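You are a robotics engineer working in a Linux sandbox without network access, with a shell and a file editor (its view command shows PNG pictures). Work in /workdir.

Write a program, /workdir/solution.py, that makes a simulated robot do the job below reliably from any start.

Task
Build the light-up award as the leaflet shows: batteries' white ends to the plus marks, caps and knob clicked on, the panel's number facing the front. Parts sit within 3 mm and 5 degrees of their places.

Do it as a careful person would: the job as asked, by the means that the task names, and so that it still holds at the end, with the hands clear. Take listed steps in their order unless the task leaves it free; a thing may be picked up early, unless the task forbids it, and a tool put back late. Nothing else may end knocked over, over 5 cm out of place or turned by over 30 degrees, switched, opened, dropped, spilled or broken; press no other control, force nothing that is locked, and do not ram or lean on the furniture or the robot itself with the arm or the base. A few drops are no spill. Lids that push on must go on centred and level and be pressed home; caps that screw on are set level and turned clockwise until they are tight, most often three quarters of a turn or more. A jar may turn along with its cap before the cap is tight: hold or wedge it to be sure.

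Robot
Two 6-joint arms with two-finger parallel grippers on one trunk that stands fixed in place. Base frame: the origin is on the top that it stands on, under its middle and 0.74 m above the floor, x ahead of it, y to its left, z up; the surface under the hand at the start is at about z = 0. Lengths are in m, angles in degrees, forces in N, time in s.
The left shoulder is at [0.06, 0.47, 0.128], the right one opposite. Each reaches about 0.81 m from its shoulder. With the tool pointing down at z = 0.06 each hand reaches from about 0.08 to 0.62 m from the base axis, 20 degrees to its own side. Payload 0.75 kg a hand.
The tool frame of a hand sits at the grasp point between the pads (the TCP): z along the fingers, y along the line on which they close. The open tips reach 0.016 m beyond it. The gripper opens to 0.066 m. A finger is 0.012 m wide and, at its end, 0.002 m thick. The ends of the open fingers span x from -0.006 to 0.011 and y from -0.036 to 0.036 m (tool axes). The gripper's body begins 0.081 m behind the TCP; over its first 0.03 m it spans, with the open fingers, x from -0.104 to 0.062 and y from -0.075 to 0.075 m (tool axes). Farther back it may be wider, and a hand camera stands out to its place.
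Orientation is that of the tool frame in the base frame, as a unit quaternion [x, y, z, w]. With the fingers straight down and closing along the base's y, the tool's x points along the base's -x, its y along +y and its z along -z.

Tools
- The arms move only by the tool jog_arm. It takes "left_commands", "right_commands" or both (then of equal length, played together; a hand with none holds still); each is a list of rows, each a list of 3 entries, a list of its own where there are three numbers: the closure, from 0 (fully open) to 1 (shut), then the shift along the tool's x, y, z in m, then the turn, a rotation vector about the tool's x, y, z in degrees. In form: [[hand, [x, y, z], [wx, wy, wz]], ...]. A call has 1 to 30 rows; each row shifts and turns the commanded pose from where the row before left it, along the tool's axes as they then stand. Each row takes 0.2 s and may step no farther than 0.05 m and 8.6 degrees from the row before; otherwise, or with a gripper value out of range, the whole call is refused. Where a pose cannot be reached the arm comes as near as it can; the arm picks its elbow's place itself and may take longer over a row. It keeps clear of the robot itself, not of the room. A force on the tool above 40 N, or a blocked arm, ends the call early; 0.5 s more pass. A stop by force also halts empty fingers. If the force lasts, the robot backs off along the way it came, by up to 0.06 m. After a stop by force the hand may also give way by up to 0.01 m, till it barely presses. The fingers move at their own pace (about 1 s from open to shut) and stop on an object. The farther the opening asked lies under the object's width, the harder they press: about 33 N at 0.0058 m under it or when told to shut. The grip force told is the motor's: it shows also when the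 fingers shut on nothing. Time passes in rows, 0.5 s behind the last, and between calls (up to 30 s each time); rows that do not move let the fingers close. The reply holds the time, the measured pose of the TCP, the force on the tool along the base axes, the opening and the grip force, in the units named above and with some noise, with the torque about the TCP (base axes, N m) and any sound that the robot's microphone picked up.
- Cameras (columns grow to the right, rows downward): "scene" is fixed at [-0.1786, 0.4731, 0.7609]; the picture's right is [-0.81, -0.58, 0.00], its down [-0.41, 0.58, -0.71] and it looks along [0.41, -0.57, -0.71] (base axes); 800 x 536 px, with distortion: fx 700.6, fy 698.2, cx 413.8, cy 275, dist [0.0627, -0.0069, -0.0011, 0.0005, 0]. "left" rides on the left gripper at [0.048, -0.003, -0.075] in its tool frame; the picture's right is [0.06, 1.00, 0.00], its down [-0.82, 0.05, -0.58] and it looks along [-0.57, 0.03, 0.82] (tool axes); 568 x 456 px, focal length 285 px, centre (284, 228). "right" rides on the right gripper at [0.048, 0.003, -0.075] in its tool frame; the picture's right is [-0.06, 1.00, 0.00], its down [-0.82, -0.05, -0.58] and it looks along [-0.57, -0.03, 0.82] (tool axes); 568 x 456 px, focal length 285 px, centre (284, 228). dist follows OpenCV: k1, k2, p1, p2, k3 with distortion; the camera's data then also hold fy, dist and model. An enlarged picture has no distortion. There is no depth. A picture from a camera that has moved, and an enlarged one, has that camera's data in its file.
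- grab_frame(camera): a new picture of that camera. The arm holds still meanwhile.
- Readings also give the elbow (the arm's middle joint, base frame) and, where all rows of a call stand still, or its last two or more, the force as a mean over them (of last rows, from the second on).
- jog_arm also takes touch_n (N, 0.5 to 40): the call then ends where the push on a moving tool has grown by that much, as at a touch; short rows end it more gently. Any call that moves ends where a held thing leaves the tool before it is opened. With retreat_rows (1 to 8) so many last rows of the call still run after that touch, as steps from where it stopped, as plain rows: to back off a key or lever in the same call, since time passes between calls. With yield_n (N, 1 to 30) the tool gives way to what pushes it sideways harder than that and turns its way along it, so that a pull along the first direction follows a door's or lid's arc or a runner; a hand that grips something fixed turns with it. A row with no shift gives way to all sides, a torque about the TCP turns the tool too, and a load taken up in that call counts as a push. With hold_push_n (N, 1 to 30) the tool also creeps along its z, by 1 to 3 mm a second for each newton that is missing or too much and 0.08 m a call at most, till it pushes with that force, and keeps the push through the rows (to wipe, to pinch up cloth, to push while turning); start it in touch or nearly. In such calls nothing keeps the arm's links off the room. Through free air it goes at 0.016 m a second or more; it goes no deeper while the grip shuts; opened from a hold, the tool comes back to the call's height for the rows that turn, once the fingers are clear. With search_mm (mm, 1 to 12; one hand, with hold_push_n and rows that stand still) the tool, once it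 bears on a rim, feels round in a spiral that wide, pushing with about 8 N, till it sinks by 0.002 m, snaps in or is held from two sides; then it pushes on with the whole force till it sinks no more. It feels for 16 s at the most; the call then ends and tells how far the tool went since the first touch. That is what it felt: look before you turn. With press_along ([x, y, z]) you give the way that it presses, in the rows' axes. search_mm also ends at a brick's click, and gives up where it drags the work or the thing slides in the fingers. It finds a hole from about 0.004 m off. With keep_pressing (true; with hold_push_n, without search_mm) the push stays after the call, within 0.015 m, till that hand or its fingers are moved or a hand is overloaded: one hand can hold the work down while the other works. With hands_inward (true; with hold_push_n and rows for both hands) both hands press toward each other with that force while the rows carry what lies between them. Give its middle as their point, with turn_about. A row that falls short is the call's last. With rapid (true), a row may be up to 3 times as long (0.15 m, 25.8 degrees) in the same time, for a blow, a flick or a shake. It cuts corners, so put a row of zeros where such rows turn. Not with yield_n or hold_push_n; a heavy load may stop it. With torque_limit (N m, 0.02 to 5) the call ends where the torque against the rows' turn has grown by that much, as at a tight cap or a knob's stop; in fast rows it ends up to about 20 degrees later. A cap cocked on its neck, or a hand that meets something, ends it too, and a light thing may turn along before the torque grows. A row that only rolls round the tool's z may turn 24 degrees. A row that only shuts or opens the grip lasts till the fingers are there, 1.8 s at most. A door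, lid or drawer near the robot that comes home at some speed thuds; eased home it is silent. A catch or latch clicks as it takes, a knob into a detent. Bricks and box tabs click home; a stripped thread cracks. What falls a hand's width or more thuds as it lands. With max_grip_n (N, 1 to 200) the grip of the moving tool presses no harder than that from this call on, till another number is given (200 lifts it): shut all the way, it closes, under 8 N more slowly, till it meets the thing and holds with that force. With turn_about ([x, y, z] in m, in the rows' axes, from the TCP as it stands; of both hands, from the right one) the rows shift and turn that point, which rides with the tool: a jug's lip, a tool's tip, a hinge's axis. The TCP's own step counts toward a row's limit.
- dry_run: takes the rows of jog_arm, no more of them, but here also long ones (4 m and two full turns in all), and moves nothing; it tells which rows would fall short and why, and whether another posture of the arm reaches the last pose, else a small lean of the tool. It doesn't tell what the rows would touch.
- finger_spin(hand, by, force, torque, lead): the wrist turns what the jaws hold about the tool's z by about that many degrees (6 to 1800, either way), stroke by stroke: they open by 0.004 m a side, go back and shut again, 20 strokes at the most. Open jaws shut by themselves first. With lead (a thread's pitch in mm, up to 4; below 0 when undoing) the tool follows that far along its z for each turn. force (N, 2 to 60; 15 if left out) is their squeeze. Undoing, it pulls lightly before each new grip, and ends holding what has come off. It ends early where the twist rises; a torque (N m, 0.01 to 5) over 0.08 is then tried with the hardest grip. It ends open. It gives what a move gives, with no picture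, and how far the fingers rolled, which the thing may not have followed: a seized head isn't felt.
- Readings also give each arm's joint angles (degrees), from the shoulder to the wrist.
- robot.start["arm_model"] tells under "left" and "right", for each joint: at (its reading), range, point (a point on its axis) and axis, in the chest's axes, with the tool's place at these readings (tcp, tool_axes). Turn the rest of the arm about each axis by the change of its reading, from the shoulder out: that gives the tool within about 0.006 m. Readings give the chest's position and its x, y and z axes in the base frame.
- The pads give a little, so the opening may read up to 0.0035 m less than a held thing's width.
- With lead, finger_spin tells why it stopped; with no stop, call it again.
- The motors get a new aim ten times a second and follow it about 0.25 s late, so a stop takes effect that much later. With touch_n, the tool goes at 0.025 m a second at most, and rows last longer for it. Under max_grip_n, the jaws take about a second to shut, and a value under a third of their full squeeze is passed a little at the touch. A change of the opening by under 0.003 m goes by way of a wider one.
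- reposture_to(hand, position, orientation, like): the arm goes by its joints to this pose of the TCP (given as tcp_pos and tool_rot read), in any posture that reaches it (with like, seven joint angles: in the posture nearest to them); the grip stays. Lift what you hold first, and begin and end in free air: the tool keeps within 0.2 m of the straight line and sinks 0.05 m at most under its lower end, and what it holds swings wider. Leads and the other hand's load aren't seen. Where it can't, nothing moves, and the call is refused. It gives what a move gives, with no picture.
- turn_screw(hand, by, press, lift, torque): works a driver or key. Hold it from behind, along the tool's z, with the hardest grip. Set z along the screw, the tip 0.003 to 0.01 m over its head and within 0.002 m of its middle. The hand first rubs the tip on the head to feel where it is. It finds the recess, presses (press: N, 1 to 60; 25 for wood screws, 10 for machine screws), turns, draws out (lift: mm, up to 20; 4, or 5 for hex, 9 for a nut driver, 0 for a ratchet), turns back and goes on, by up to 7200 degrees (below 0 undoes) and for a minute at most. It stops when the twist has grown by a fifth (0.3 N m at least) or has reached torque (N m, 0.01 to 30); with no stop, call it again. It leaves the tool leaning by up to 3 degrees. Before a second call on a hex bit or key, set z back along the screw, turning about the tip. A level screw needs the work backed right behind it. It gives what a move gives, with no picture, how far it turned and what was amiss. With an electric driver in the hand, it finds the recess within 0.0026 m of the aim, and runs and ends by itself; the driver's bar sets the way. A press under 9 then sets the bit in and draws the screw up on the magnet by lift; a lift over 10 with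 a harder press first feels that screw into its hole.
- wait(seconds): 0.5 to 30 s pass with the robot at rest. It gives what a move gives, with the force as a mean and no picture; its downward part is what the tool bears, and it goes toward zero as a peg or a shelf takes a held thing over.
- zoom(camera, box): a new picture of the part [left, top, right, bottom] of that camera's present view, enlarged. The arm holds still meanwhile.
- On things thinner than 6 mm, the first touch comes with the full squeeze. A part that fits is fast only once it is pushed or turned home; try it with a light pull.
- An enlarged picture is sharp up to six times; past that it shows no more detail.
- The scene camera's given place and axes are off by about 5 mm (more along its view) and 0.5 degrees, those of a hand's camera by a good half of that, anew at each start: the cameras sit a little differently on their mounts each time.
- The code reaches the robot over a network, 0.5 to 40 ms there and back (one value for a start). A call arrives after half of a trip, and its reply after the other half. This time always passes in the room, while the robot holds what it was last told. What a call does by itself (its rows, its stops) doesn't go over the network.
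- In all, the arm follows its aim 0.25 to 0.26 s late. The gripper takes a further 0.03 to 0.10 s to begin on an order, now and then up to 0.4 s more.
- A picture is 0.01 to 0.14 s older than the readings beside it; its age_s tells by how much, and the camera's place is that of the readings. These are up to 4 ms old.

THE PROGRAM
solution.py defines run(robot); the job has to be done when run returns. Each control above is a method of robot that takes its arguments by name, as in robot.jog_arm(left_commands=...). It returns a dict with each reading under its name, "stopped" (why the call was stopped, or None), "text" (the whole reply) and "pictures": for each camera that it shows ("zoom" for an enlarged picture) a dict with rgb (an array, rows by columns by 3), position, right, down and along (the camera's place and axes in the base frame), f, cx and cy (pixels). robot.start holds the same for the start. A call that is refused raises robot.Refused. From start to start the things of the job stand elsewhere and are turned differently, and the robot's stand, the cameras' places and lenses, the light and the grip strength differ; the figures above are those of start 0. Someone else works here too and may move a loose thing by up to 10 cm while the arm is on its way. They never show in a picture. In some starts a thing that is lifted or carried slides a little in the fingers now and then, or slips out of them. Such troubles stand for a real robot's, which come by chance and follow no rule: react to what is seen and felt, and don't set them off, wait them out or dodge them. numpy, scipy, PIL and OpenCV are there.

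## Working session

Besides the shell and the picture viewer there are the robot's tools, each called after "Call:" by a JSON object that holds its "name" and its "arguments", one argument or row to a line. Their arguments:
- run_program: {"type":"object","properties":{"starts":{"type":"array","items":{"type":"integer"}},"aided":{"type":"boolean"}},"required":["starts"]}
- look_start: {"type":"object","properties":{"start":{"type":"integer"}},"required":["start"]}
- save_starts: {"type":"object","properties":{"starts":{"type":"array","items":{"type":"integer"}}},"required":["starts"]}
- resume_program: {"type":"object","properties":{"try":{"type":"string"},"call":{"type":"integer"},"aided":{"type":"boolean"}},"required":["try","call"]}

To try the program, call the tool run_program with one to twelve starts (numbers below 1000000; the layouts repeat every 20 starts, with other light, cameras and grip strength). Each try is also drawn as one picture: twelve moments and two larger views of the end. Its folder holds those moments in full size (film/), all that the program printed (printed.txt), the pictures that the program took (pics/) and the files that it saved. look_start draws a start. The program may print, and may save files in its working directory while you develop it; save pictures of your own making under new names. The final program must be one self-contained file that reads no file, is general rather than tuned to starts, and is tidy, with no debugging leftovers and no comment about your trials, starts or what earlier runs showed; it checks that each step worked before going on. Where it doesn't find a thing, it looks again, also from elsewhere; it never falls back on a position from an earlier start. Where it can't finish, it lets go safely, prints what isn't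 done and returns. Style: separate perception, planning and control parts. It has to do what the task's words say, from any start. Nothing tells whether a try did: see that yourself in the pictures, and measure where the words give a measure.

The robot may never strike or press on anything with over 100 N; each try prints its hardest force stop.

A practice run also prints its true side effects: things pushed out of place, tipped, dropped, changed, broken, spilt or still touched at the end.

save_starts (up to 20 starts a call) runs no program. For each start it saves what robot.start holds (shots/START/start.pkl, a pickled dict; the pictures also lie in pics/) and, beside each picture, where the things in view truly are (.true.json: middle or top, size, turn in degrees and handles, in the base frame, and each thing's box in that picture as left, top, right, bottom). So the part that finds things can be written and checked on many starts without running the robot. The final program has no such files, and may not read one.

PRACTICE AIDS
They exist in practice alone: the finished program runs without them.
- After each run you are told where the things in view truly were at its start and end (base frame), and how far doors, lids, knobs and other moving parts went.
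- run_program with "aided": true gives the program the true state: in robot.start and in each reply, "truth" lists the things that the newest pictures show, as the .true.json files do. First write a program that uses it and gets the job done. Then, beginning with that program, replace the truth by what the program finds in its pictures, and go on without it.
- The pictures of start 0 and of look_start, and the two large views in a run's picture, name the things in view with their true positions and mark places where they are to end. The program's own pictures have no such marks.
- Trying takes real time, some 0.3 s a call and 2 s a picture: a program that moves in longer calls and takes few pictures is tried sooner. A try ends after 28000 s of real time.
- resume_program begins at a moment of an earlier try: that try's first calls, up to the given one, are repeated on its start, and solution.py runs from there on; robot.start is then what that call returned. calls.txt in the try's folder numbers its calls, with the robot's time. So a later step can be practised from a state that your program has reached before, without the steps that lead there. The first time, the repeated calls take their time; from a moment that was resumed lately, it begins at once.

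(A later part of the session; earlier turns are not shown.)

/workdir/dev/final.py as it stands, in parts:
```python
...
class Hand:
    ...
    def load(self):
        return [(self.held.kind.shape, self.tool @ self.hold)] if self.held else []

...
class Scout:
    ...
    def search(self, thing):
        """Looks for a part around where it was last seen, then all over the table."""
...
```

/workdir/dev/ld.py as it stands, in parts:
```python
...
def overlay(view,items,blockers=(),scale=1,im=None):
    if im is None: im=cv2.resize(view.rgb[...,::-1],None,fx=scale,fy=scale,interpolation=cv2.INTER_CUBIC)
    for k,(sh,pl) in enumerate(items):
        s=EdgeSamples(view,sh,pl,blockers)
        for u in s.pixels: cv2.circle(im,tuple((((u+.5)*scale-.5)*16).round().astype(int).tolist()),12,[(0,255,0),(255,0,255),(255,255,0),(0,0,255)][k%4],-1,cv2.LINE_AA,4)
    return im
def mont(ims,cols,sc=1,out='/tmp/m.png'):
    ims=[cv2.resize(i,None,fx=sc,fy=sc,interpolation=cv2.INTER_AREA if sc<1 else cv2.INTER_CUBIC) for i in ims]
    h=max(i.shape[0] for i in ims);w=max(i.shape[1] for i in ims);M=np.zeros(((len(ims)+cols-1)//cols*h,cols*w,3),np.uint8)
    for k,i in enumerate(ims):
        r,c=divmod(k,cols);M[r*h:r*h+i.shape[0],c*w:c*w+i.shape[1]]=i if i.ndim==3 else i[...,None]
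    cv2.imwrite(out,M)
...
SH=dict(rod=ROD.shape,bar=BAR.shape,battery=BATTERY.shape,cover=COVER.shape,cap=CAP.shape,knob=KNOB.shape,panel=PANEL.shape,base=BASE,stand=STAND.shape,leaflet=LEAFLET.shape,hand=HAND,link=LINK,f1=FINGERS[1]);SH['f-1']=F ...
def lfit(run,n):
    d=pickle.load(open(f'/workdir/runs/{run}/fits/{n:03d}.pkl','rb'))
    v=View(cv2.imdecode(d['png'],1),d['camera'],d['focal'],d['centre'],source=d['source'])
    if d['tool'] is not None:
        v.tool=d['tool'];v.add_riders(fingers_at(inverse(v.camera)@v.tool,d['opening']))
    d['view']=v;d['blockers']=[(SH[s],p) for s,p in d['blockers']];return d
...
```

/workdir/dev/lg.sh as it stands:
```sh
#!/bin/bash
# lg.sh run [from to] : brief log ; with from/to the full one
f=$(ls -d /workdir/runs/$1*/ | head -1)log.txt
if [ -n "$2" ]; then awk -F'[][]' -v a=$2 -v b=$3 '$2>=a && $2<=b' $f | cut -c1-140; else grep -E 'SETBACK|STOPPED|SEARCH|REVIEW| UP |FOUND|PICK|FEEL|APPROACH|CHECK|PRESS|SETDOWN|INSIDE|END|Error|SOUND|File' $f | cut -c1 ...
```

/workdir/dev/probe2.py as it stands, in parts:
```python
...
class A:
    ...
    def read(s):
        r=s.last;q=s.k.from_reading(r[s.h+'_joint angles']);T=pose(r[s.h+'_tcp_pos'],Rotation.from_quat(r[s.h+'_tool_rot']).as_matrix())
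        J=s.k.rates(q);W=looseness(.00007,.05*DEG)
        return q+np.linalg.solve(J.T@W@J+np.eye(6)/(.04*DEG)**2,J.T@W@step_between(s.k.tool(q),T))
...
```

View /tmp/m.png

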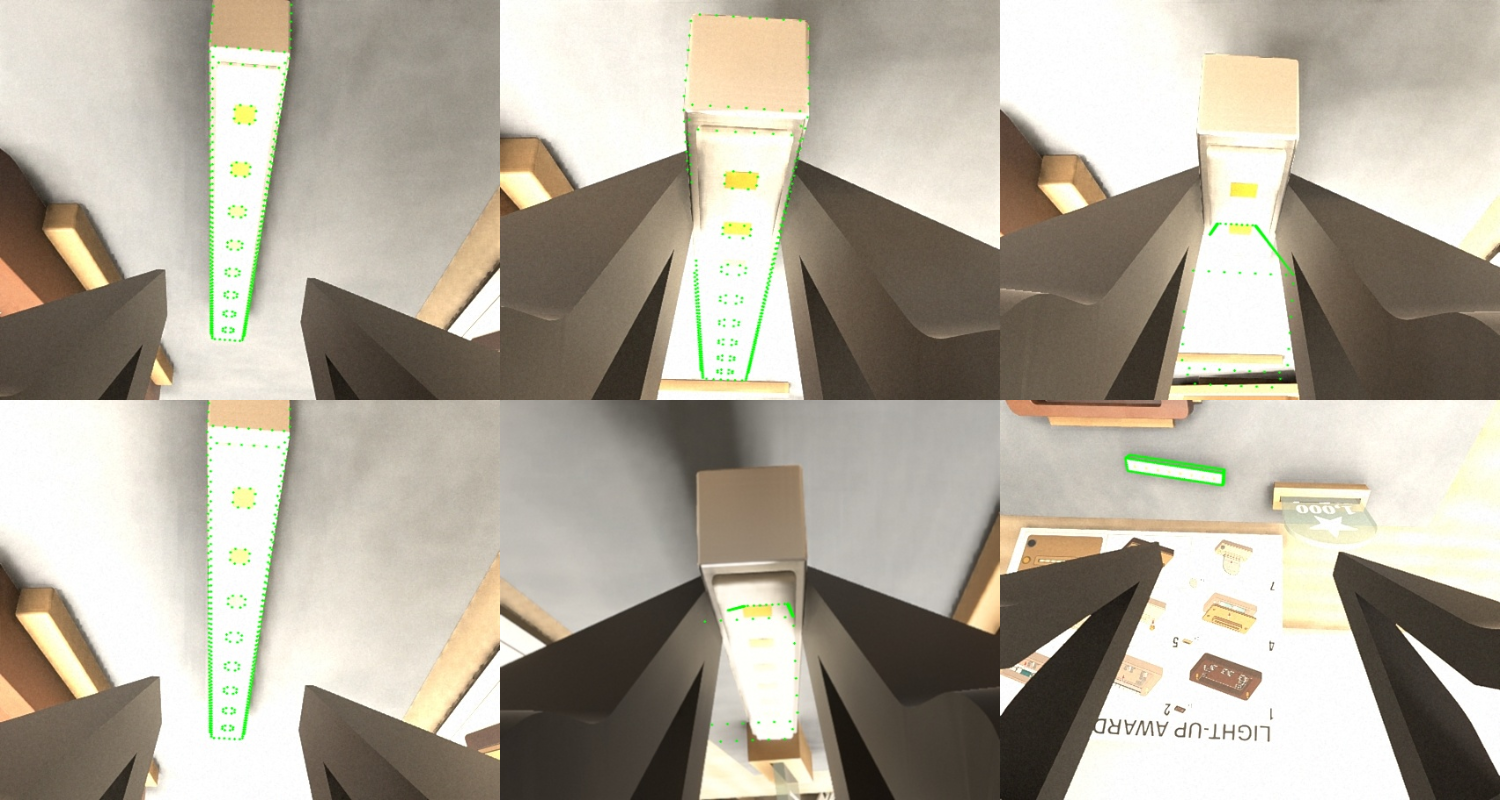

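```bash
cd /workdir/dev; grep -E "cal |\] at |SETBACK|STOPPED|SEARCH|FOUND|PICK|SETDOWN|fit#|hold|REVIEW|FEEL|APPROACH|REL" ../runs/036_start186/log.txt | cut -c1-120 | head -75; python - <<'E'
import json
j=json.load(open('/workdir/shots/0/pics/000_scene.true.json'));j=j if isinstance(j,list) else j.get('things',j.get('truth'))
print([t for t in j if 'board' in t['name']])
E
```

```text
[41] cal 6 rms 0.81 [363.99 -99.45  15.  ]
[47] cal 8 rms 0.76 [364.03 -99.39  15.  ]
[60] cal 13 rms 0.77 [364.22 -99.23  15.  ]
[69] cal 15 rms 0.85 [365.25 -99.94  15.  ]
[81] cal 20 rms 0.82 [365.21 -99.98  15.  ]
[81]   fit#1 rod sup 0.68 n 187 d [-2.1 -1.2  1.8 -0.2 -1.1  0.1] sd [1.63 1.07 2.32]
[81]   fit#2 rod sup 0.78 n 187 d [-0.3  0.1 -0.4 -0.4 -0.9 -0.1] sd [1.63 0.77 2.05]
[81]   fit#3 rod sup 0.91 n 187 d [ 0.3 -0.1 -1.  -0.5 -1.7  0.8] sd [1.39 0.6  1.75]
[81]   fit#4 rod sup 0.64 n 187 d [-13.2   4.5  -2.3   0.    0.7   0.1] sd [2.76 0.78 2.76]
[81]   fit#5 rod sup 0.52 n 187 d [-14.9  -5.9  -2.9  -0.5   0.   -0.2] sd [1.9  2.75 2.22]
[85]   fit#6 rod sup 0.79 n 177 d [ 1.2 -1.1 -2.2 -0.3 -0.5  0.7] sd [0.24 0.14 0.27]
[87]   fit#7 rod sup 0.96 n 133 d [ 2.9  4.9  9.4  0.1 -0.1  0.7] sd [0.25 0.43 0.73]
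[87] at leaflet [573. -84.   0.]
[87] at LED bar [573. 211.   7.]
[87] at battery [272. -87.  22.]
[87] at battery [406. 174.  22.]
[87] at cover [ 441. -386.   21.]
[87] at cap [ 285. -165.   15.]
[87] at cap [ 301. -340.   15.]
[87] at knob [ 300. -411.   15.]
[87] at panel [501. 150.  15.]
[87] PICK LED bar left STOP tilt 10 cost 4.7 [572.57 211.45   7.  ]
[91]   fit#8 bar sup 0.91 n 84 d [ 1.7  1.6  0.5  0.2 -0.1  0.7] sd [0.77 1.4  0.16]
[97]   fit#9 bar sup 0.84 n 81 d [-0.6  0.4 -0.7 -0.2  0.1 -0.1] sd [0.47 1.32 0.11]
[97]   hold [-5.08 -8.65 20.1 ] up [-0.06 57.3 ]
[97] SETDOWN
[110] SEARCH LED bar
[121]   fit#10 rod sup 0.83 n 177 d [-1.3 -1.4 -2.4 -1.   0.5 -0.1] sd [0.39 0.23 0.93]
[121] FOUND LED bar [308.99 191.95  15.  ] up 1.00
[121] PICK LED bar left final tilt 20 cost 2.5 [308.99 191.95  15.  ]
[124]   fit#11 bar sup 0.98 n 260 d [-1.6 -1.   0.9  0.8 -0.1  0.2] sd [0.17 0.24 0.24]
[131]   fit#12 bar sup 0.93 n 251 d [-0.6  0.3 -0.1  0.1 -0.2  0.3] sd [0.13 0.21 0.14]
[131]   hold [-25.57  -0.17  32.93] up [-18.84  -0.18]
[134]   fit#13 bar sup 0.91 n 251 d [-0.1  1.1  0.7  0.4  0.  -0.1] sd [0.12 0.25 0.16]
[134]   hold [-24.77  -0.3   31.97] up [-19.26  -0.16]
[135]   fit#14 base sup 0.83 n 344 d [-0.3  0.2 -0.3 -0.1  0.1  0.1] sd [0.07 0.07 0.08]
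[135]   REL [16.74  1.35 25.27] [ 1.8  0.2 -0.5]
[137]   fit#15 bar sup 0.93 n 251 d [-0.   0.3  0.2  0.1 -0.  -0. ] sd [0.12 0.26 0.16]
[137]   hold [-24.52  -0.31  31.73] up [-19.32  -0.16]
[138]   fit#16 base sup 0.82 n 357 d [-0.1  0.  -0.  -0.  -0.  -0. ] sd [0.07 0.07 0.08]
[138]   REL [17.13  0.09 25.65] [ 1.1  0.4 -0.2]
[140]   fit#17 bar sup 0.92 n 252 d [ 0.  0. -0. -0. -0.  0.] sd [0.12 0.27 0.17]
[140]   hold [-24.49  -0.29  31.73] up [-19.29  -0.17]
[141]   fit#18 base sup 0.81 n 354 d [ 0.2  0.1 -0.   0.  -0.1  0.1] sd [0.07 0.07 0.08]
[141]   REL [16.96  0.75 26.23] [ 0.9  0.9 -0.2]
[153]   fit#19 bar sup 0.91 n 252 d [-0.  -0.3 -0.2 -0.   0.1 -0. ] sd [0.12 0.28 0.17]
[153]   hold [-24.74  -0.31  32.02] up [-19.27  -0.08]
[154]   fit#20 base sup 0.84 n 326 d [-0.1 -0.1  0.1  0.   0.2 -0.1] sd [0.06 0.06 0.07]
[154]   REL [19.35 -2.   17.31] [-0.4 -0.4 -0. ]
[168] FEEL True 14 [-0.55  0.22  2.93 -0.1   0.04 -0.24]
[170] APPROACH False left 3.4
[172]   fit#21 bar sup 0.83 n 251 d [ 0.1 -0.1  1.9 -2.4 -0.4  0. ] sd [0.17 0.31 0.18]
[172]   hold [-25.45  -0.24  30.3 ] up [-17.01  -0.51]
[173]   fit#22 base sup 0.86 n 370 d [ 0.  -0.1 -0.1 -0.1 -0.  -0. ] sd [0.08 0.07 0.09]
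[173]   REL [20.02 -0.26 35.86] [-1.7 -0.4  0.5]
[183]   fit#23 bar sup 0.92 n 251 d [ 0.  -0.4 -0.  -0.6 -0.1 -0. ] sd [0.12 0.25 0.17]
[183]   hold [-25.83  -0.22  30.44] up [-16.45  -0.65]
[184]   fit#24 base sup 0.83 n 322 d [-0.   0.2  0.   0.   0.   0. ] sd [0.06 0.06 0.07]
[184]   REL [18.38 -2.52 18.26] [-1.  -0.6  0.1]
[190] FEEL True 6 [-0.57 -0.09  3.6   0.29  0.54 -0.04]
[193] APPROACH False left 4.9
[195]   fit#25 bar sup 0.91 n 251 d [ 0.  -0.7  1.2 -2.5 -0.1  0. ] sd [0.14 0.26 0.19]
[195]   hold [-26.91  -0.19  29.48] up [-14.02  -0.73]
[196]   fit#26 base sup 0.84 n 353 d [ 0.7 -0.7  0.1 -0.1  0.1 -0.3] sd [0.08 0.07 0.08]
[196]   REL [18.08 -2.6  31.4 ] [-3.2 -0.5  0.5]
[196] SETBACK the left arm cannot reach its goal
[197]     l still_holds [383.5 -67.9  67.1] b -7.7 w 13.0 part [17.5 -2.2 32.5]
[199]   fit#27 bar sup 0.92 n 251 d [ 0.1 -0.5 -0.3 -0.1 -0.4  0. ] sd [0.13 0.23 0.17]
[199]   hold [-27.26  -0.07  29.88] up [-13.91  -1.11]
[200]   fit#28 base sup 0.86 n 372 d [-0.   0.1 -0.1  0.1 -0.1  0.1] sd [0.09 0.07 0.09]
[200]   REL [17.83 -3.11 36.43] [-3.4 -0.9  0.4]
[210]   fit#29 bar sup 0.91 n 251 d [-0.   0.7  0.4  0.3  0.1  0. ] sd [0.13 0.24 0.18]
[210]   hold [-26.71  -0.1   29.31] up [-14.18  -1.01]
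[211]   fit#30 base sup 0.84 n 323 d [-0.2 -0.2 -0.  -0.1 -0.   0.1] sd [0.06 0.06 0.07]
[211]   REL [18.59 -0.4  18.13] [ 0.2 -0.3 -0.2]
[{'name': 'light kit board', 'centre': [0.277, 0.0, 0.019], 'size': [0.84, 0.32, 0.037], 'yaw': -90.0, 'tilt': 0, 'foot_top_z': [0.0, 0.037], 'box': [95, 142, 582, 554]}]
```

```bash
cd /workdir/dev; awk '/INSTALL cap/{f=1} f' ../runs/036_start191/log.txt | grep -E "SETBACK|STOPPED|SEARCH|FOUND|PICK|SETDOWN|fit#|hold|REVIEW|FEEL|APPROACH|REL|CHECK" | cut -c1-120 | head -90
```

```text
[239] PICK cap right final tilt 0 cost 0.2 [ 270.04 -206.01   15.  ]
[242]   fit#40 cap sup 0.87 n 130 d [-0.9  0.5 -0.6 -0.2 -0.  -1.1] sd [0.04 0.07 0.22]
[249]   fit#41 cap sup 0.92 n 103 d [-0.6  0.4 -0.1  0.2  0.3  0.1] sd [0.07 0.1  0.19]
[249]   hold [ 3.84  0.7  19.25] up [ 0.08 -0.38]
[252]   fit#42 cap sup 0.90 n 103 d [ 0.  -0.1 -0.1 -0.  -0.1 -0. ] sd [0.07 0.1  0.2 ]
[252]   hold [ 3.72  0.73 19.33] up [ 0.11 -0.46]
[253]   fit#43 cover sup 0.85 n 377 d [ 1.2  0.5 -0.5  0.1  0.3  0.3] sd [0.09 0.08 0.16]
[253]   REL [14.56 81.8  65.71] [-0.4 -0.5 -0.2]
[254]   fit#44 pin0 sup 0.68 n 49 d [-0.1  2.1 -0.  -0.   0.   0. ] sd [0.03 0.06 0.15]
[263]   fit#45 cap sup 0.91 n 103 d [ 0.  -0.   0.1 -0.1 -0.  -0. ] sd [0.07 0.1  0.2 ]
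[263]   hold [ 3.72  0.75 19.26] up [ 0.23 -0.5 ]
[276] FEEL False 13 [ 0.14 -0.09 -0.03  0.36 -0.04 -2.82]
[276] APPROACH False left 8.0
[278]   fit#46 cap sup 0.84 n 105 d [-0.   0.   0.  -0.1 -0.1 -0. ] sd [0.07 0.1  0.19]
[278]   hold [ 3.72  0.75 19.23] up [ 0.36 -0.59]
[279]   fit#47 cover sup 0.88 n 393 d [ 0.2 -0.1  0.2 -0.1  0.   0. ] sd [0.09 0.09 0.16]
[279]   REL [18.48 82.32 68.86] [-0.8 -0.4  2.8]
[280]   fit#48 pin0 sup 0.65 n 57 d [-0.8  2.2 -0.  -0.  -0.   0. ] sd [0.03 0.06 0.15]
[290]   fit#49 cap sup 0.93 n 105 d [ 0.  -0.  -0.   0.   0.1 -0. ] sd [0.07 0.1  0.2 ]
[290]   hold [ 3.71  0.75 19.27] up [ 0.35 -0.5 ]
[293] FEEL False 3 [-0.37  0.08  0.27  0.01 -0.2   0.26]
[293] APPROACH False left 7.7
[295]   fit#50 cap sup 0.87 n 105 d [-0.  -0.   0.  -0.5 -0.1  0. ] sd [0.06 0.1  0.19]
[295]   hold [ 3.66  0.75 19.24] up [ 0.82 -0.59]
[296]   fit#51 cover sup 0.88 n 382 d [-0.2  0.   0.2  0.1 -0.1  0. ] sd [0.09 0.09 0.17]
[296]   REL [17.31 84.15 67.  ] [-0.6  0.2 -0.1]
[297]   fit#52 pin0 sup 0.00 n 0 d [ 0.  0. -0. -0.  0. -0.] sd [1.   1.   0.15]
[307]   fit#53 cap sup 0.90 n 107 d [ 0.  -0.   0.  -0.1 -0.   0.1] sd [0.07 0.1  0.2 ]
[307]   hold [ 3.65  0.76 19.2 ] up [ 0.87 -0.59]
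[312] FEEL False 5 [-0.23 -0.24  0.56  0.32 -0.03  4.65]
[312] APPROACH False left 7.4
[314]   fit#54 cap sup 0.91 n 105 d [-0.  -0.  -0.  -0.2  0.1 -0. ] sd [0.07 0.09 0.19]
[314]   hold [ 3.62  0.73 19.24] up [ 1.12 -0.51]
[315]   fit#55 cover sup 0.89 n 351 d [ 0.1 -0.1  0.1 -0.  -0.1  0. ] sd [0.09 0.09 0.18]
[315]   REL [17.28 83.15 69.2 ] [-0.7  0.1 -4.8]
[316]   fit#56 pin0 sup 0.93 n 45 d [-0.3  2.3 -0.  -0.   0.   0. ] sd [0.03 0.06 0.15]
[318]   fit#57 cap sup 0.85 n 105 d [ 0.  -0.  -0.  -0.1 -0.   0. ] sd [0.06 0.1  0.2 ]
[318]   hold [ 3.6   0.75 19.28] up [ 1.17 -0.56]
[319]   fit#58 cover sup 0.87 n 383 d [-0.   0.1 -0.1  0.   0.  -0. ] sd [0.09 0.09 0.16]
[319]   REL [16.86 83.13 64.55] [-0.6 -0.  -0.1]
[320]   fit#59 pin0 sup 0.00 n 0 d [ 0.  0.  0. -0.  0. -0.] sd [1.   1.   0.15]
[324]   fit#60 cap sup 0.88 n 105 d [ 0.   0.   0.1 -0.1 -0.  -0. ] sd [0.07 0.09 0.2 ]
[324]   hold [ 3.61  0.76 19.16] up [ 1.27 -0.59]
[344] FEEL False 20 [ 0.13  0.22  0.43 -0.03  0.29 -2.29]
[344] APPROACH False left 7.6
[346]   fit#61 cap sup 0.86 n 105 d [-0.  -0.  -0.1  0.1  0.1 -0. ] sd [0.07 0.09 0.19]
[346]   hold [ 3.61  0.74 19.25] up [ 1.11 -0.49]
[347]   fit#62 cover sup 0.87 n 380 d [ 0.  -0.1 -0.1 -0.   0.1  0. ] sd [0.09 0.08 0.16]
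[347]   REL [16.21 81.81 65.58] [-0.2 -0.3  2.2]
[348]   fit#63 pin0 sup 0.96 n 0 d [-0.1 -0.   0.   0.  -0.   0. ] sd [0.11 1.   0.15]
[358]   fit#64 cap sup 0.91 n 105 d [ 0.  -0.  -0.  -0.1  0.   0. ] sd [0.07 0.1  0.2 ]
[358]   hold [ 3.59  0.74 19.26] up [ 1.17 -0.48]
[363] FEEL False 5 [ 0.05 -0.28  0.55  0.23 -0.06  0.19]
[363] APPROACH False left 7.5
[365]   fit#65 cap sup 0.90 n 104 d [ 0.  -0.1  0.1 -1.3 -0.1 -0. ] sd [0.07 0.09 0.19]
[365]   hold [ 3.45  0.75 19.18] up [ 2.45 -0.61]
[366]   fit#66 cover sup 0.90 n 384 d [-0.1 -0.2  0.1 -0.  -0.  -0. ] sd [0.09 0.09 0.17]
[366]   REL [17.13 81.66 67.29] [-2.1 -0.  -0.2]
[367]   fit#67 pin0 sup 0.70 n 53 d [-0.6  2.2 -0.  -0.  -0.   0. ] sd [0.03 0.06 0.15]
[374]   fit#68 cap sup 0.92 n 104 d [ 0.  -0.  -0.  -0.1  0.  -0.1] sd [0.07 0.09 0.2 ]
[374]   hold [ 3.42  0.76 19.2 ] up [ 2.52 -0.58]
[395] FEEL False 21 [-0.01 -0.54  0.76  0.18 -0.27  2.14]
[395] APPROACH False left 7.2
[396] SETBACK it does not go in
[397]     r still_holds [370.9 -25.7 102.7] b -7.1 w 17.6 part [16.9 81.7 68.7]
[397] SETDOWN
[407] PICK cap right final tilt 0 cost 0.2 [ 280.74 -252.95   15.  ]
[410]   fit#69 cap sup 0.92 n 130 d [-0.6  0.4 -0.7 -0.2 -0.  -0.7] sd [0.04 0.07 0.22]
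[418]   fit#70 cap sup 0.93 n 96 d [-0.5  0.4 -0.2 -0.3  0.4  0. ] sd [0.07 0.1  0.2 ]
[418]   hold [ 2.65  0.65 19.7 ] up [ 0.33 -0.06]
[421]   fit#71 cap sup 0.92 n 98 d [-0.  -0.1  0.1 -0.2  0.   0.1] sd [0.07 0.1  0.2 ]
[421]   hold [ 2.58  0.64 19.62] up [ 0.5  -0.02]
[422]   fit#72 cover sup 0.89 n 381 d [ 1.5  0.5 -0.5  0.1  0.3  0.3] sd [0.09 0.09 0.17]
[422]   REL [16.66 81.19 69.48] [-0.4 -0.2 -0.2]
[423]   fit#73 pin0 sup 0.96 n 28 d [-0.9 -1.1  0.   0.  -0.   0. ] sd [0.04 0.06 0.15]
[434]   fit#74 cap sup 0.89 n 98 d [ 0.   0.   0.1 -0.1 -0.1  0. ] sd [0.07 0.1  0.21]
[434]   hold [ 2.61  0.69 19.5 ] up [ 0.6  -0.14]
[445] FEEL True 11 [ 0.05  0.14  2.89 -0.    0.35 -0.03]
[452] APPROACH True left 0.4
[455]   fit#75 cover sup 0.90 n 454 d [ 0.4  0.4  0.3  0.  -0.  -0.1] sd [0.07 0.08 0.15]
[455]   fit#76 cap sup 0.91 n 130 d [ 0.1 -0.1 -0.8  0.4 -0.2  0.1] sd [0.12 0.2  0.58]
[455]   fit#77 cap sup 0.90 n 130 d [ 0.1  0.  -8.2  0.3 -0.2  0.1] sd [0.12 0.2  0.58]
[455] CHECK cap [ 0.06 -0.17 -0.79  0.38 -0.2   0.15]
[455] PICK cap right final tilt 3 cost 0.2 [ 271.48 -202.87   13.95]
[459]   fit#78 cap sup 0.88 n 130 d [ 0.3 -0.5  0.2 -2.7  2.2 -0.4] sd [0.04 0.08 0.21]
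[466]   fit#79 cap sup 0.93 n 102 d [-0.8  0.2  0.1  0.1  0.3  0.1] sd [0.06 0.09 0.19]
[466]   hold [ 3.6   0.68 20.58] up [ 0.09 -0.24]
[468]   fit#80 cap sup 0.93 n 102 d [-0.   0.   0.   0.1  0.   0.1] sd [0.06 0.09 0.19]
[468]   hold [ 3.58  0.7  20.58] up [ 0.13 -0.3 ]
[469]   fit#81 cover sup 0.78 n 258 d [ 0.9  0.4  1.  -0.1  0.4  0.1] sd [0.09 0.09 0.22]
```

```bash
cd /workdir/dev; python - <<'E'
import cv2,numpy as np
ims=[cv2.resize(cv2.imread('/workdir/runs/036_start191/fits/%03d.jpg'%n),(400,320)) for n in (43,44,48,52,56,63,67,73)]
cv2.imwrite('/tmp/m.png',np.vstack([np.hstack(ims[:4]),np.hstack(ims[4:])]))
E
grep -h "fit#.* pin" ../runs/03[2-6]*/log.txt | sed 's/.*\(pin.\) sup \(.*\) n \([0-9]*\) d \[\(.*\)\] sd.*/\1 \2 \3 \4/' | python -c "
import sys,numpy as np
np.set_printoptions(precision=2,suppress=True,linewidth=200)
a=np.array([[float(l[3])]+[float(x) for x in l.split()[1:]] for l in sys.stdin])
for p in range(3):
    b=a[a[:,0]==p];print(p,len(b),'count<=10',(b[:,2]<=10).sum(),'sup pct',np.percentile(b[b[:,2]>10,1],[5,25,50,75]));b=b[b[:,2]>10]
    print(' x',np.percentile(b[:,3],[2,10,50,90,98]),'y',np.percentile(b[:,4],[2,10,50,90,98]));print(b[np.abs(b[:,3:5]).max(1)>1.4][:,1:5].tolist())
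"
```

```text
0 54 count<=10 20 sup pct [0.62 0.86 0.95 0.98]
 x [-1.03 -0.87 -0.3   0.57  0.8 ] y [-1.2  -1.1  -0.3   2.17  2.5 ]
[[0.84, 37.0, -0.6, 1.7], [0.48, 20.0, -0.5, 2.9], [0.68, 49.0, -0.1, 2.1], [0.65, 57.0, -0.8, 2.2], [0.93, 45.0, -0.3, 2.3], [0.7, 53.0, -0.6, 2.2]]
1 51 count<=10 8 sup pct [0.74 0.83 0.93 0.98]
 x [-0.92 -0.7  -0.4   0.2   0.38] y [-1.78 -1.18 -0.7  -0.1   0.4 ]
[[0.65, 57.0, 0.3, -1.7], [0.64, 55.0, -0.6, -2.2]]
2 34 count<=10 29 sup pct [0.74 0.8  0.89 0.95]
 x [-0.89 -0.86 -0.2   0.78  0.88] y [-0.65 -0.46  0.    0.5   0.5 ]
[]
```

View /tmp/m.png

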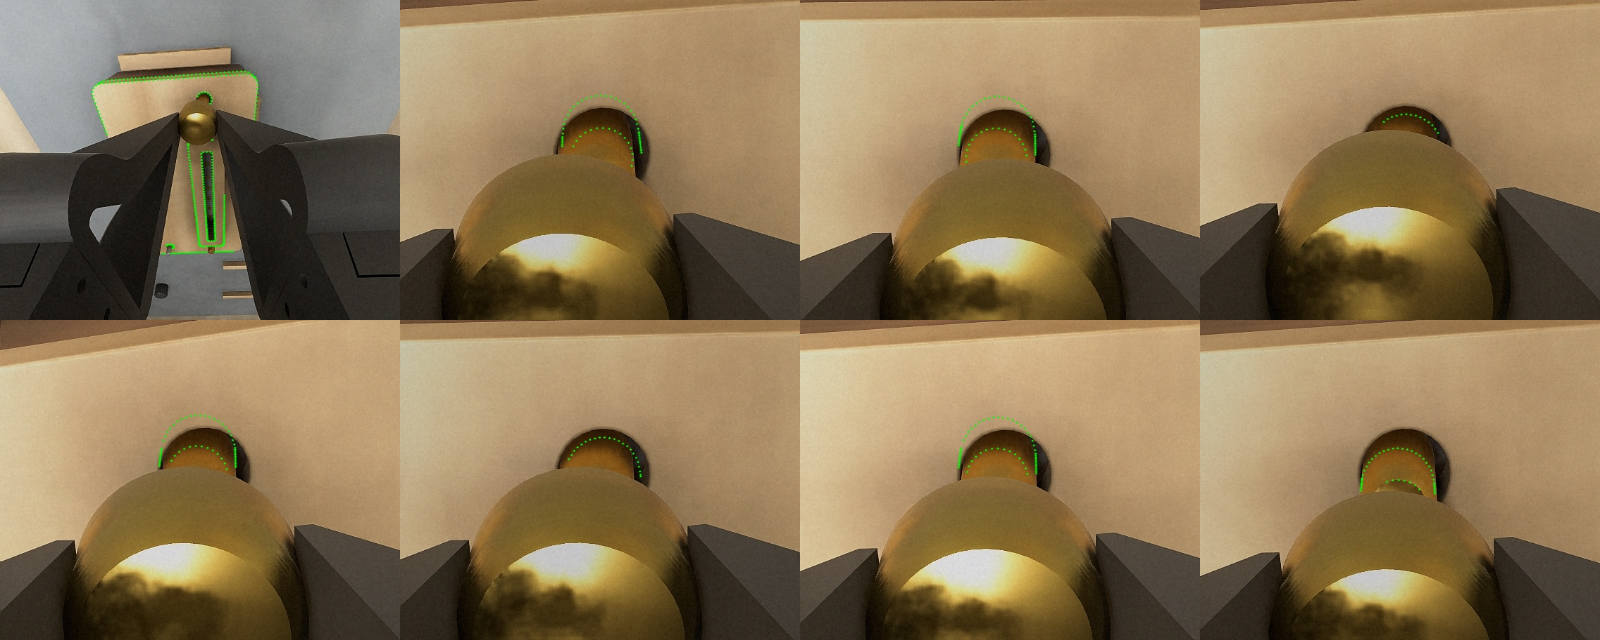

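```bash
cd /workdir/dev; grep -E "SETBACK|STOPPED|SEARCH|FOUND|PICK|SETDOWN|REVIEW|FEEL|APPROACH|REL|CHECK" ../runs/036_start186/log.txt | cut -c1-120 | awk -F'[][]' '$2>=196 && $2<560' | head -70; ./lg.sh 036_start186 154 173
```

```text
[196]   REL [18.08 -2.6  31.4 ] [-3.2 -0.5  0.5]
[196] SETBACK the left arm cannot reach its goal
[200]   REL [17.83 -3.11 36.43] [-3.4 -0.9  0.4]
[211]   REL [18.59 -0.4  18.13] [ 0.2 -0.3 -0.2]
[215] FEEL True 4 [-0.72  1.1   3.79  0.07  0.2   0.11]
[218] APPROACH False left 3.0
[218] SETBACK the left arm cannot reach its goal
[219] SETDOWN
[229] SEARCH LED bar
[241] FOUND LED bar [313.6  185.82  15.  ] up 1.00
[241] PICK LED bar left final tilt 20 cost 3.9 [313.6  185.82  15.  ]
[256]   REL [17.95  1.09 28.73] [ 1.2 -0.   0.1]
[259]   REL [18.06  0.21 31.64] [0.7 0.1 0.1]
[273]   REL [19.83 -2.62 18.92] [-0.6 -0.4  0.1]
[283] FEEL True 10 [ 0.17  0.    2.63  0.05 -0.43 -0.18]
[287] APPROACH False left 3.2
[290]   REL [18.56 -2.58 31.45] [-2.4  0.1  0.2]
[293]   REL [20.21 -0.88 34.33] [ 0.4 -0.3 -0.1]
[305]   REL [19.   -0.95 19.31] [-0.2 -0.5 -0.1]
[311] FEEL True 6 [ 0.56 -0.74  3.97 -0.47 -0.07  0.12]
[315] APPROACH False left 2.6
[318]   REL [16.95  2.69 28.69] [-1.6  0.4 -0.2]
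[318] SETBACK the left arm cannot reach its goal
[322]   REL [17.04  3.18 36.9 ] [-1.4  0.6 -0.3]
[331]   REL [19.52 -2.52 17.58] [-1.3 -0.5 -0.2]
[344] FEEL True 13 [ 0.62 -0.97  3.52  0.07 -0.38  0.24]
[346] APPROACH False left 3.0
[346] SETBACK the left arm cannot reach its goal
[347] SETDOWN
[357] SEARCH LED bar
[368] FOUND LED bar [312.84 180.6   15.  ] up 1.00
[368] PICK LED bar left final tilt 20 cost 5.4 [312.84 180.6   15.  ]
[383]   REL [17.    1.53 30.25] [0.9 0.3 0.1]
[392]   REL [20.27 -1.71 17.66] [-0.2 -0.2  0.1]
[405] FEEL True 13 [-0.26  0.09  3.32 -0.51  0.1   0.13]
[409] APPROACH False left 2.7
[412]   REL [18.36  0.46 29.81] [-0.1  0.2  0.1]
[425]   REL [20.07 -3.99 18.52] [-2.1 -0.8 -0.4]
[433] FEEL True 8 [-0.52 -0.84  2.8   0.79  0.35  0.06]
[436] APPROACH False left 3.8
[439]   REL [18.99 -0.49 34.9 ] [-2.4 -0.1  0. ]
[451]   REL [19.22 -2.59 19.52] [-0.3 -0.4 -0.2]
[459] FEEL True 8 [-0.36  0.53  3.01 -0.23  0.05 -0.16]
[462] APPROACH False left 6.5
[462] SETBACK the left arm cannot reach its goal
[463] SETDOWN
[473] SEARCH LED bar
[483] FOUND LED bar [319.89 179.7   15.  ] up 1.00
[483] PICK LED bar left final tilt 20 cost 6.9 [319.89 179.7   15.  ]
[497]   REL [17.45 -0.26 34.29] [0.9 0.1 0.2]
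[513]   REL [18.98 -1.25 15.99] [-0.3 -0.4  0.1]
[522] FEEL True 9 [ 0.51 -2.43  4.93 -0.62  0.39  0.12]
[527] APPROACH True left 1.2
[530] CHECK LED bar [ 0.99 -0.34  0.39  0.37 -0.49  0.13]
[530] PICK battery right final tilt 0 cost 0.3 [272.21 -87.    22.25]
[546]   REL [-17.42  27.43  52.65] [-0.1  0.   0.2]
[556]   REL [-17.29  28.36  34.85] [ 1.1 -0.5  0.2]
[559] FEEL True 3 [ 0.53 -0.16  3.75 -0.38 -0.09 -0.22]
[154]   fit#20 base sup 0.84 n 326 d [-0.1 -0.1  0.1  0.   0.2 -0.1] sd [0.06 0.06 0.07]
[154]   REL [19.35 -2.   17.31] [-0.4 -0.4 -0. ]
[155]     l correct [382.4 -65.3  51.2] b -3.8 w 13.0 part [16.9  0.3 14.6]
[156]     l correct [384.5 -65.4  50.9] b -3.7 w 13.0 part [19.2  0.2 14.3]
[157]     l correct [384.5 -65.4  50.9] b -3.4 w 13.0 part [19.2  0.2 14.3]
[158]     l correct [382.4 -67.1  51.3] b -4.0 w 13.0 part [16.7 -1.6 14.9]
[159]     l correct [383.7 -65.   50.6] b -5.5 w 13.0 part [18.3  0.8 13.9]
[160]     l correct [383.  -66.3  51.2] b -3.1 w 13.0 part [17.6 -0.7 14.7]
[161]     l correct [384.1 -65.8  50.6] b 0.2 w 13.0 part [18.8 -0.2 14.1]
[162]     l sink [383.  -66.   49.2] b -1.6 w 13.0 part [17.5 -0.2 12.5]
[163]     l sink [383.2 -66.   49. ] b -0.5 w 13.0 part [17.7 -0.3 12.3]
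[164]     l sink [383.6 -66.5  48.9] b -0.6 w 13.0 part [18.2 -0.8 12.3]
[165]     l correct [383.6 -66.4  48.6] b 0.8 w 13.0 part [18.1 -0.8 12. ]
[166]     l correct [383.9 -65.8  48.3] b -1.4 w 13.0 part [18.6 -0.  11.6]
[167]     l sink [383.9 -65.8  48.1] b -0.6 w 13.0 part [18.6 -0.  11.4]
[168]     l sink [383.6 -65.6  46.3] b 1.8 w 13.0 part [18.3  0.2  9.6]
[168] FEEL True 14 [-0.55  0.22  2.93 -0.1   0.04 -0.24]
[169]     l push_down [383.8 -65.6  45.4] b 10.4 w 13.0 part [18.6  0.1  8.8]
[170]     l ease_off [383.8 -66.2  45.9] b -3.9 w 13.0 part [18.6 -0.6  9.4]
[170] APPROACH False left 3.4
[171]     l follow [384.5 -65.3  71.1] b -4.2 w 13.0 part [19.3  0.6 34.3]
[172]   fit#21 bar sup 0.83 n 251 d [ 0.1 -0.1  1.9 -2.4 -0.4  0. ] sd [0.17 0.31 0.18]
[172]   hold [-25.45  -0.24  30.3 ] up [-17.01  -0.51]
[173]   fit#22 base sup 0.86 n 370 d [ 0.  -0.1 -0.1 -0.1 -0.  -0. ] sd [0.08 0.07 0.09]
[173]   REL [20.02 -0.26 35.86] [-1.7 -0.4  0.5]
```

```bash
cd /workdir/dev; cat > t92.py <<'E'
import glob,re,sys,numpy as np
np.set_printoptions(precision=1,suppress=True,linewidth=200)
K=sys.argv[1]
for f in sorted(glob.glob('/workdir/runs/03[2-9]*/log.txt')+glob.glob('/workdir/runs/04*/log.txt')):
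    on=False;out=[];hold=None;fail=False
    for l in open(f):
        if 'INSTALL' in l: on=K in l
        if not on: continue
        if 'PICK' in l: out.append('\n   '+' '.join(l.split()[-13:-4]).split('cost')[0][-22:]);fail=False
        m=re.search(r'hold \[(.*)\] up \[(.*)\]',l)
        if m:
            h=np.array((m[1]+' '+m[2]).split(),float)
            if fail: out.append('dp%.1f'%(h[3]-hold[3]));fail=False
            hold=h
        m=re.search(r'FEEL (\w+) (\d+) \[(.*)\]',l)
        if m: out.append('hx%.0f %s%s(%.1f,%.1f)'%(hold[0],m[1][0],m[2],*np.array(m[3].split(),float)[:2]))
        m=re.search(r'APPROACH (\w+) left (.*)',l)
        if m: out.append(m[1][0]+m[2]);fail=m[1]=='False'
        m=re.search(r'CHECK.*\[(.*)\]',l)
        if m: out.append('CHK%s'%np.array(m[1].split(),float)[[0,1,2,3]])
    print(f.split('/')[3],' '.join(out).replace('\n   ','',1))
E
python t92.py LED | cut -c1-200
```

```text
032_start160 ar right final tilt 0  
   bar left final tilt 0  hx-9 T6(0.2,-0.8) T0.5 CHK[ 0.9 -0.8  0.   0.2]
032_start161 ar left final tilt 20  hx-22 T7(0.9,-0.3) F3.2 dp2.0 hx-23 T9(0.4,-1.9) T0.8 CHK[ 0.8 -0.1  0.6  0.6]
032_start162 bar left final tilt 0  
   bar left final tilt 0  
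   bar left final tilt 0  
   ar left final tilt 10  hx-9 T11(-0.2,0.3) T0.0 CHK[-0.3 -0.7 -0.   0.1]
032_start163 bar left final tilt 0  hx-9 T4(-0.5,0.2) T-0.1 CHK[ 0.4 -0.8 -0.   0.3]
032_start164 ar right final tilt 0  hx-10 T4(-0.4,0.4) T1.3 CHK[ 0.8  0.8 -0.  -0.1]
032_start165 bar left final tilt 0  hx-7 T5(-1.0,0.5) T-0.3 CHK[ 0.  -0.7  0.1  0.3]
032_start166 bar left STOP tilt 10  
   ar left final tilt 20  hx-26 T13(-1.2,0.2) F2.5 dp2.1 hx-27 T10(-0.6,-1.1) T1.1 CHK[-0.  -0.5  0.2  0.3]
032_start167 ar left final tilt 10  hx-10 T8(0.3,-0.1) T0.3 CHK[ 0.8 -0.5  0.3  0.4]
032_start168  bar left STOP tilt 0  
    bar left STOP tilt 0  
   bar left final tilt 0  hx-8 T3(0.5,-0.3) T-0.2 CHK[ 0.8 -1.  -0.3 -0.1]
032_start169 ar left final tilt 10  hx-11 F32(-0.5,1.1) F5.0 dp10.2 hx-14 F28(-0.1,-0.2) F6.9 dp6.2 hx-18 F50(-0.2,0.2) F5.8 dp3.5 hx-17 F50(0.7,0.1) F10.4 dp4.6 hx-17 F52(-0.3,-1.2) F5.9 dp5.8 
   ar left final tilt 10  hx-24 T5(-0.1,0.5) T2.0 CHK[ 1.  -3.3  3.9 -2.9] 
   bar left final tilt 3  hx-9 T11(-0.0,-1.2) T0.3 CHK[ 0.7 -0.8 -0.1  0.3]
032_start170 ar left final tilt 20  hx-24 T11(-0.3,-0.0) F3.0 dp1.6 hx-25 T7(0.2,-0.5) T1.2 CHK[ 0.8 -0.3  0.4  0.5]
032_start171 ar left final tilt 28  hx-11 T12(0.2,-0.3) T-0.6 CHK[ 0.7 -0.8  0.1 -0.2]
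033_start164 
034_start172  bar left STOP tilt 0  
   bar left final tilt 0  hx-10 T11(0.2,0.5) T0.0 CHK[ 0.6  0.6 -0.   0.1]
034_start173 bar left final tilt 0  hx-8 T7(-0.0,0.7) T0.0 CHK[ 0.8 -0.9 -0.4 -0.2]
034_start174 ar left final tilt 20  hx-22 T8(-0.1,-0.4) T2.5 CHK[ 0.8 -3.4  3.9 -3.1] 
   ar right final tilt 3  hx-8 T9(0.5,1.0) T0.0 CHK[ 0.4  0.7  0.  -0.3]
034_start175 bar left final tilt 0  hx-9 T4(-0.2,0.6) T-0.1 CHK[ 0.8 -0.7 -0.1  0.1]
034_start176 ar right final tilt 0  hx-9 T4(-0.4,0.5) T1.2 CHK[ 0.4  0.8 -0.5  0.2]
034_start177 ar left final tilt 20  hx-24 T9(-0.4,0.3) F3.4 dp2.6 hx-25 T6(0.1,-0.6) T1.4 CHK[ 1.  -0.4  0.5  0.5]
034_start178 r right final tilt 10  hx-10 T3(0.5,0.5) T0.4 CHK[0.6 1.  0.7 0.8]
034_start179 ar right final tilt 0  hx-8 T8(-0.0,0.8) T0.0 CHK[ 0.2  0.7  0.  -0.3]
034_start180 bar left final tilt 0  hx-7 T9(-0.0,-0.7) T-0.3 CHK[ 0.8 -0.8  0.   0.2]
034_start181 ar left final tilt 20  hx-23 T10(-0.1,0.7) F3.0 dp2.4 hx-25 T7(0.3,-2.2) F2.8 dp0.8 hx-25 T15(-0.3,0.1) T0.8 CHK[-0.4 -0.2  0.5  0.5]
034_start182 bar left final tilt 0  hx-9 T6(-0.1,-0.2) T0.0 CHK[ 0.4 -0.7 -0.1  0.1]
034_start183 bar left final tilt 0  
   ar right final tilt 0  hx-8 T5(-1.1,-0.5) T1.1 CHK[ 0.9  0.5  0.3 -0.5]
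035_start182 
036_start183 ar left final tilt 35  
   ar left final tilt 35  
   ar left final tilt 35  
   ar left final tilt 35  
   ar left final tilt 35  
   ar left final tilt 35  
   ar left final tilt 35  
   r right final tilt 42  hx-15 F23(-2.3,0.1) F20.2 
   ar left final tilt 35  
   ar right STOP tilt 35 
036_start184 ar right final tilt 0  hx-9 T5(0.0,-0.3) T0.8 CHK[ 0.2  0.8 -0.3 -0.1]
036_start185 bar left final tilt 0  hx-9 T3(-0.5,0.7) T-0.1 CHK[ 0.9 -0.8  0.   0.2]
036_start186 bar left STOP tilt 10  
   ar left final tilt 20  hx-25 T14(-0.6,0.2) F3.4 dp2.3 hx-26 T6(-0.6,-0.1) F4.9 dp2.4 hx-27 T4(-0.7,1.1) F3.0 
   ar left final tilt 20  hx-26 T10(0.2,0.0) F3.2 dp2.6 hx-26 T6(0.6,-0.7) F2.6 dp2.7 hx-28 T13(0.6,-1.0) F3.0 
   ar left final tilt 20  hx-25 T13(-0.3,0.1) F2.7 dp1.3 hx-26 T8(-0.5,-0.8) F3.8 dp1.5 hx-27 T8(-0.4,0.5) F6.5 
   ar left final tilt 20  hx-22 T9(0.5,-2.4) T1.2 CHK[ 1.  -0.3  0.4  0.4]
036_start187 bar left final tilt 0  
   bar left final tilt 0  hx-8 T4(0.2,-0.7) T-0.3 CHK[ 0.9 -1.  -0.5 -0.3]
036_start188  bar left STOP tilt 0  
    bar left STOP tilt 1  
   bar left final tilt 0  
   bar left final tilt 0  hx-8 T8(-0.8,-0.5) T0.1 CHK[ 0.3 -0.7  0.   0.2]
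036_start189 ar left final tilt 10  hx-27 T3(0.8,-0.8) T0.8 CHK[ 0.9 -0.5  0.3  0.5]
036_start190 ar left final tilt 20  hx-24 T7(-0.2,0.1) T1.6 CHK[0.3 0.1 0.5 0.5]
036_start191 ar left final tilt 28  hx-10 T5(0.5,0.4) T-0.4 CHK[ 0.5 -0.8 -0.1 -0.2]
036_start192  bar left STOP tilt 0  
    bar left STOP tilt 0  
   r right final tilt 20  hx-6 T10(0.4,0.5) T0.1 CHK[-0.4 -0.6  0.7 -0.5]
036_start193 bar left final tilt 0  hx-9 T15(0.5,-0.2) T0.1 CHK[0.9 0.5 0.  0.2]
036_start194 ar left final tilt 20  hx-25 T10(-0.0,-0.9) T1.3 CHK[ 0.9 -0.3  0.3  0.4]
```

```bash
cd /workdir/dev; cat > /tmp/t.py <<'E'
exec(open('/workdir/dev/ld.py').read())
ims=[]
for n in (19,20):
    d=lfit('036_start186',n);v=d['view'];ims.append(overlay(v,[(SH[d['shape']],d['place'])],d['blockers'],1.6));print(v.focal)
mont(ims,2)
E
python /tmp/t.py
```

```text
517.1
285.0
```

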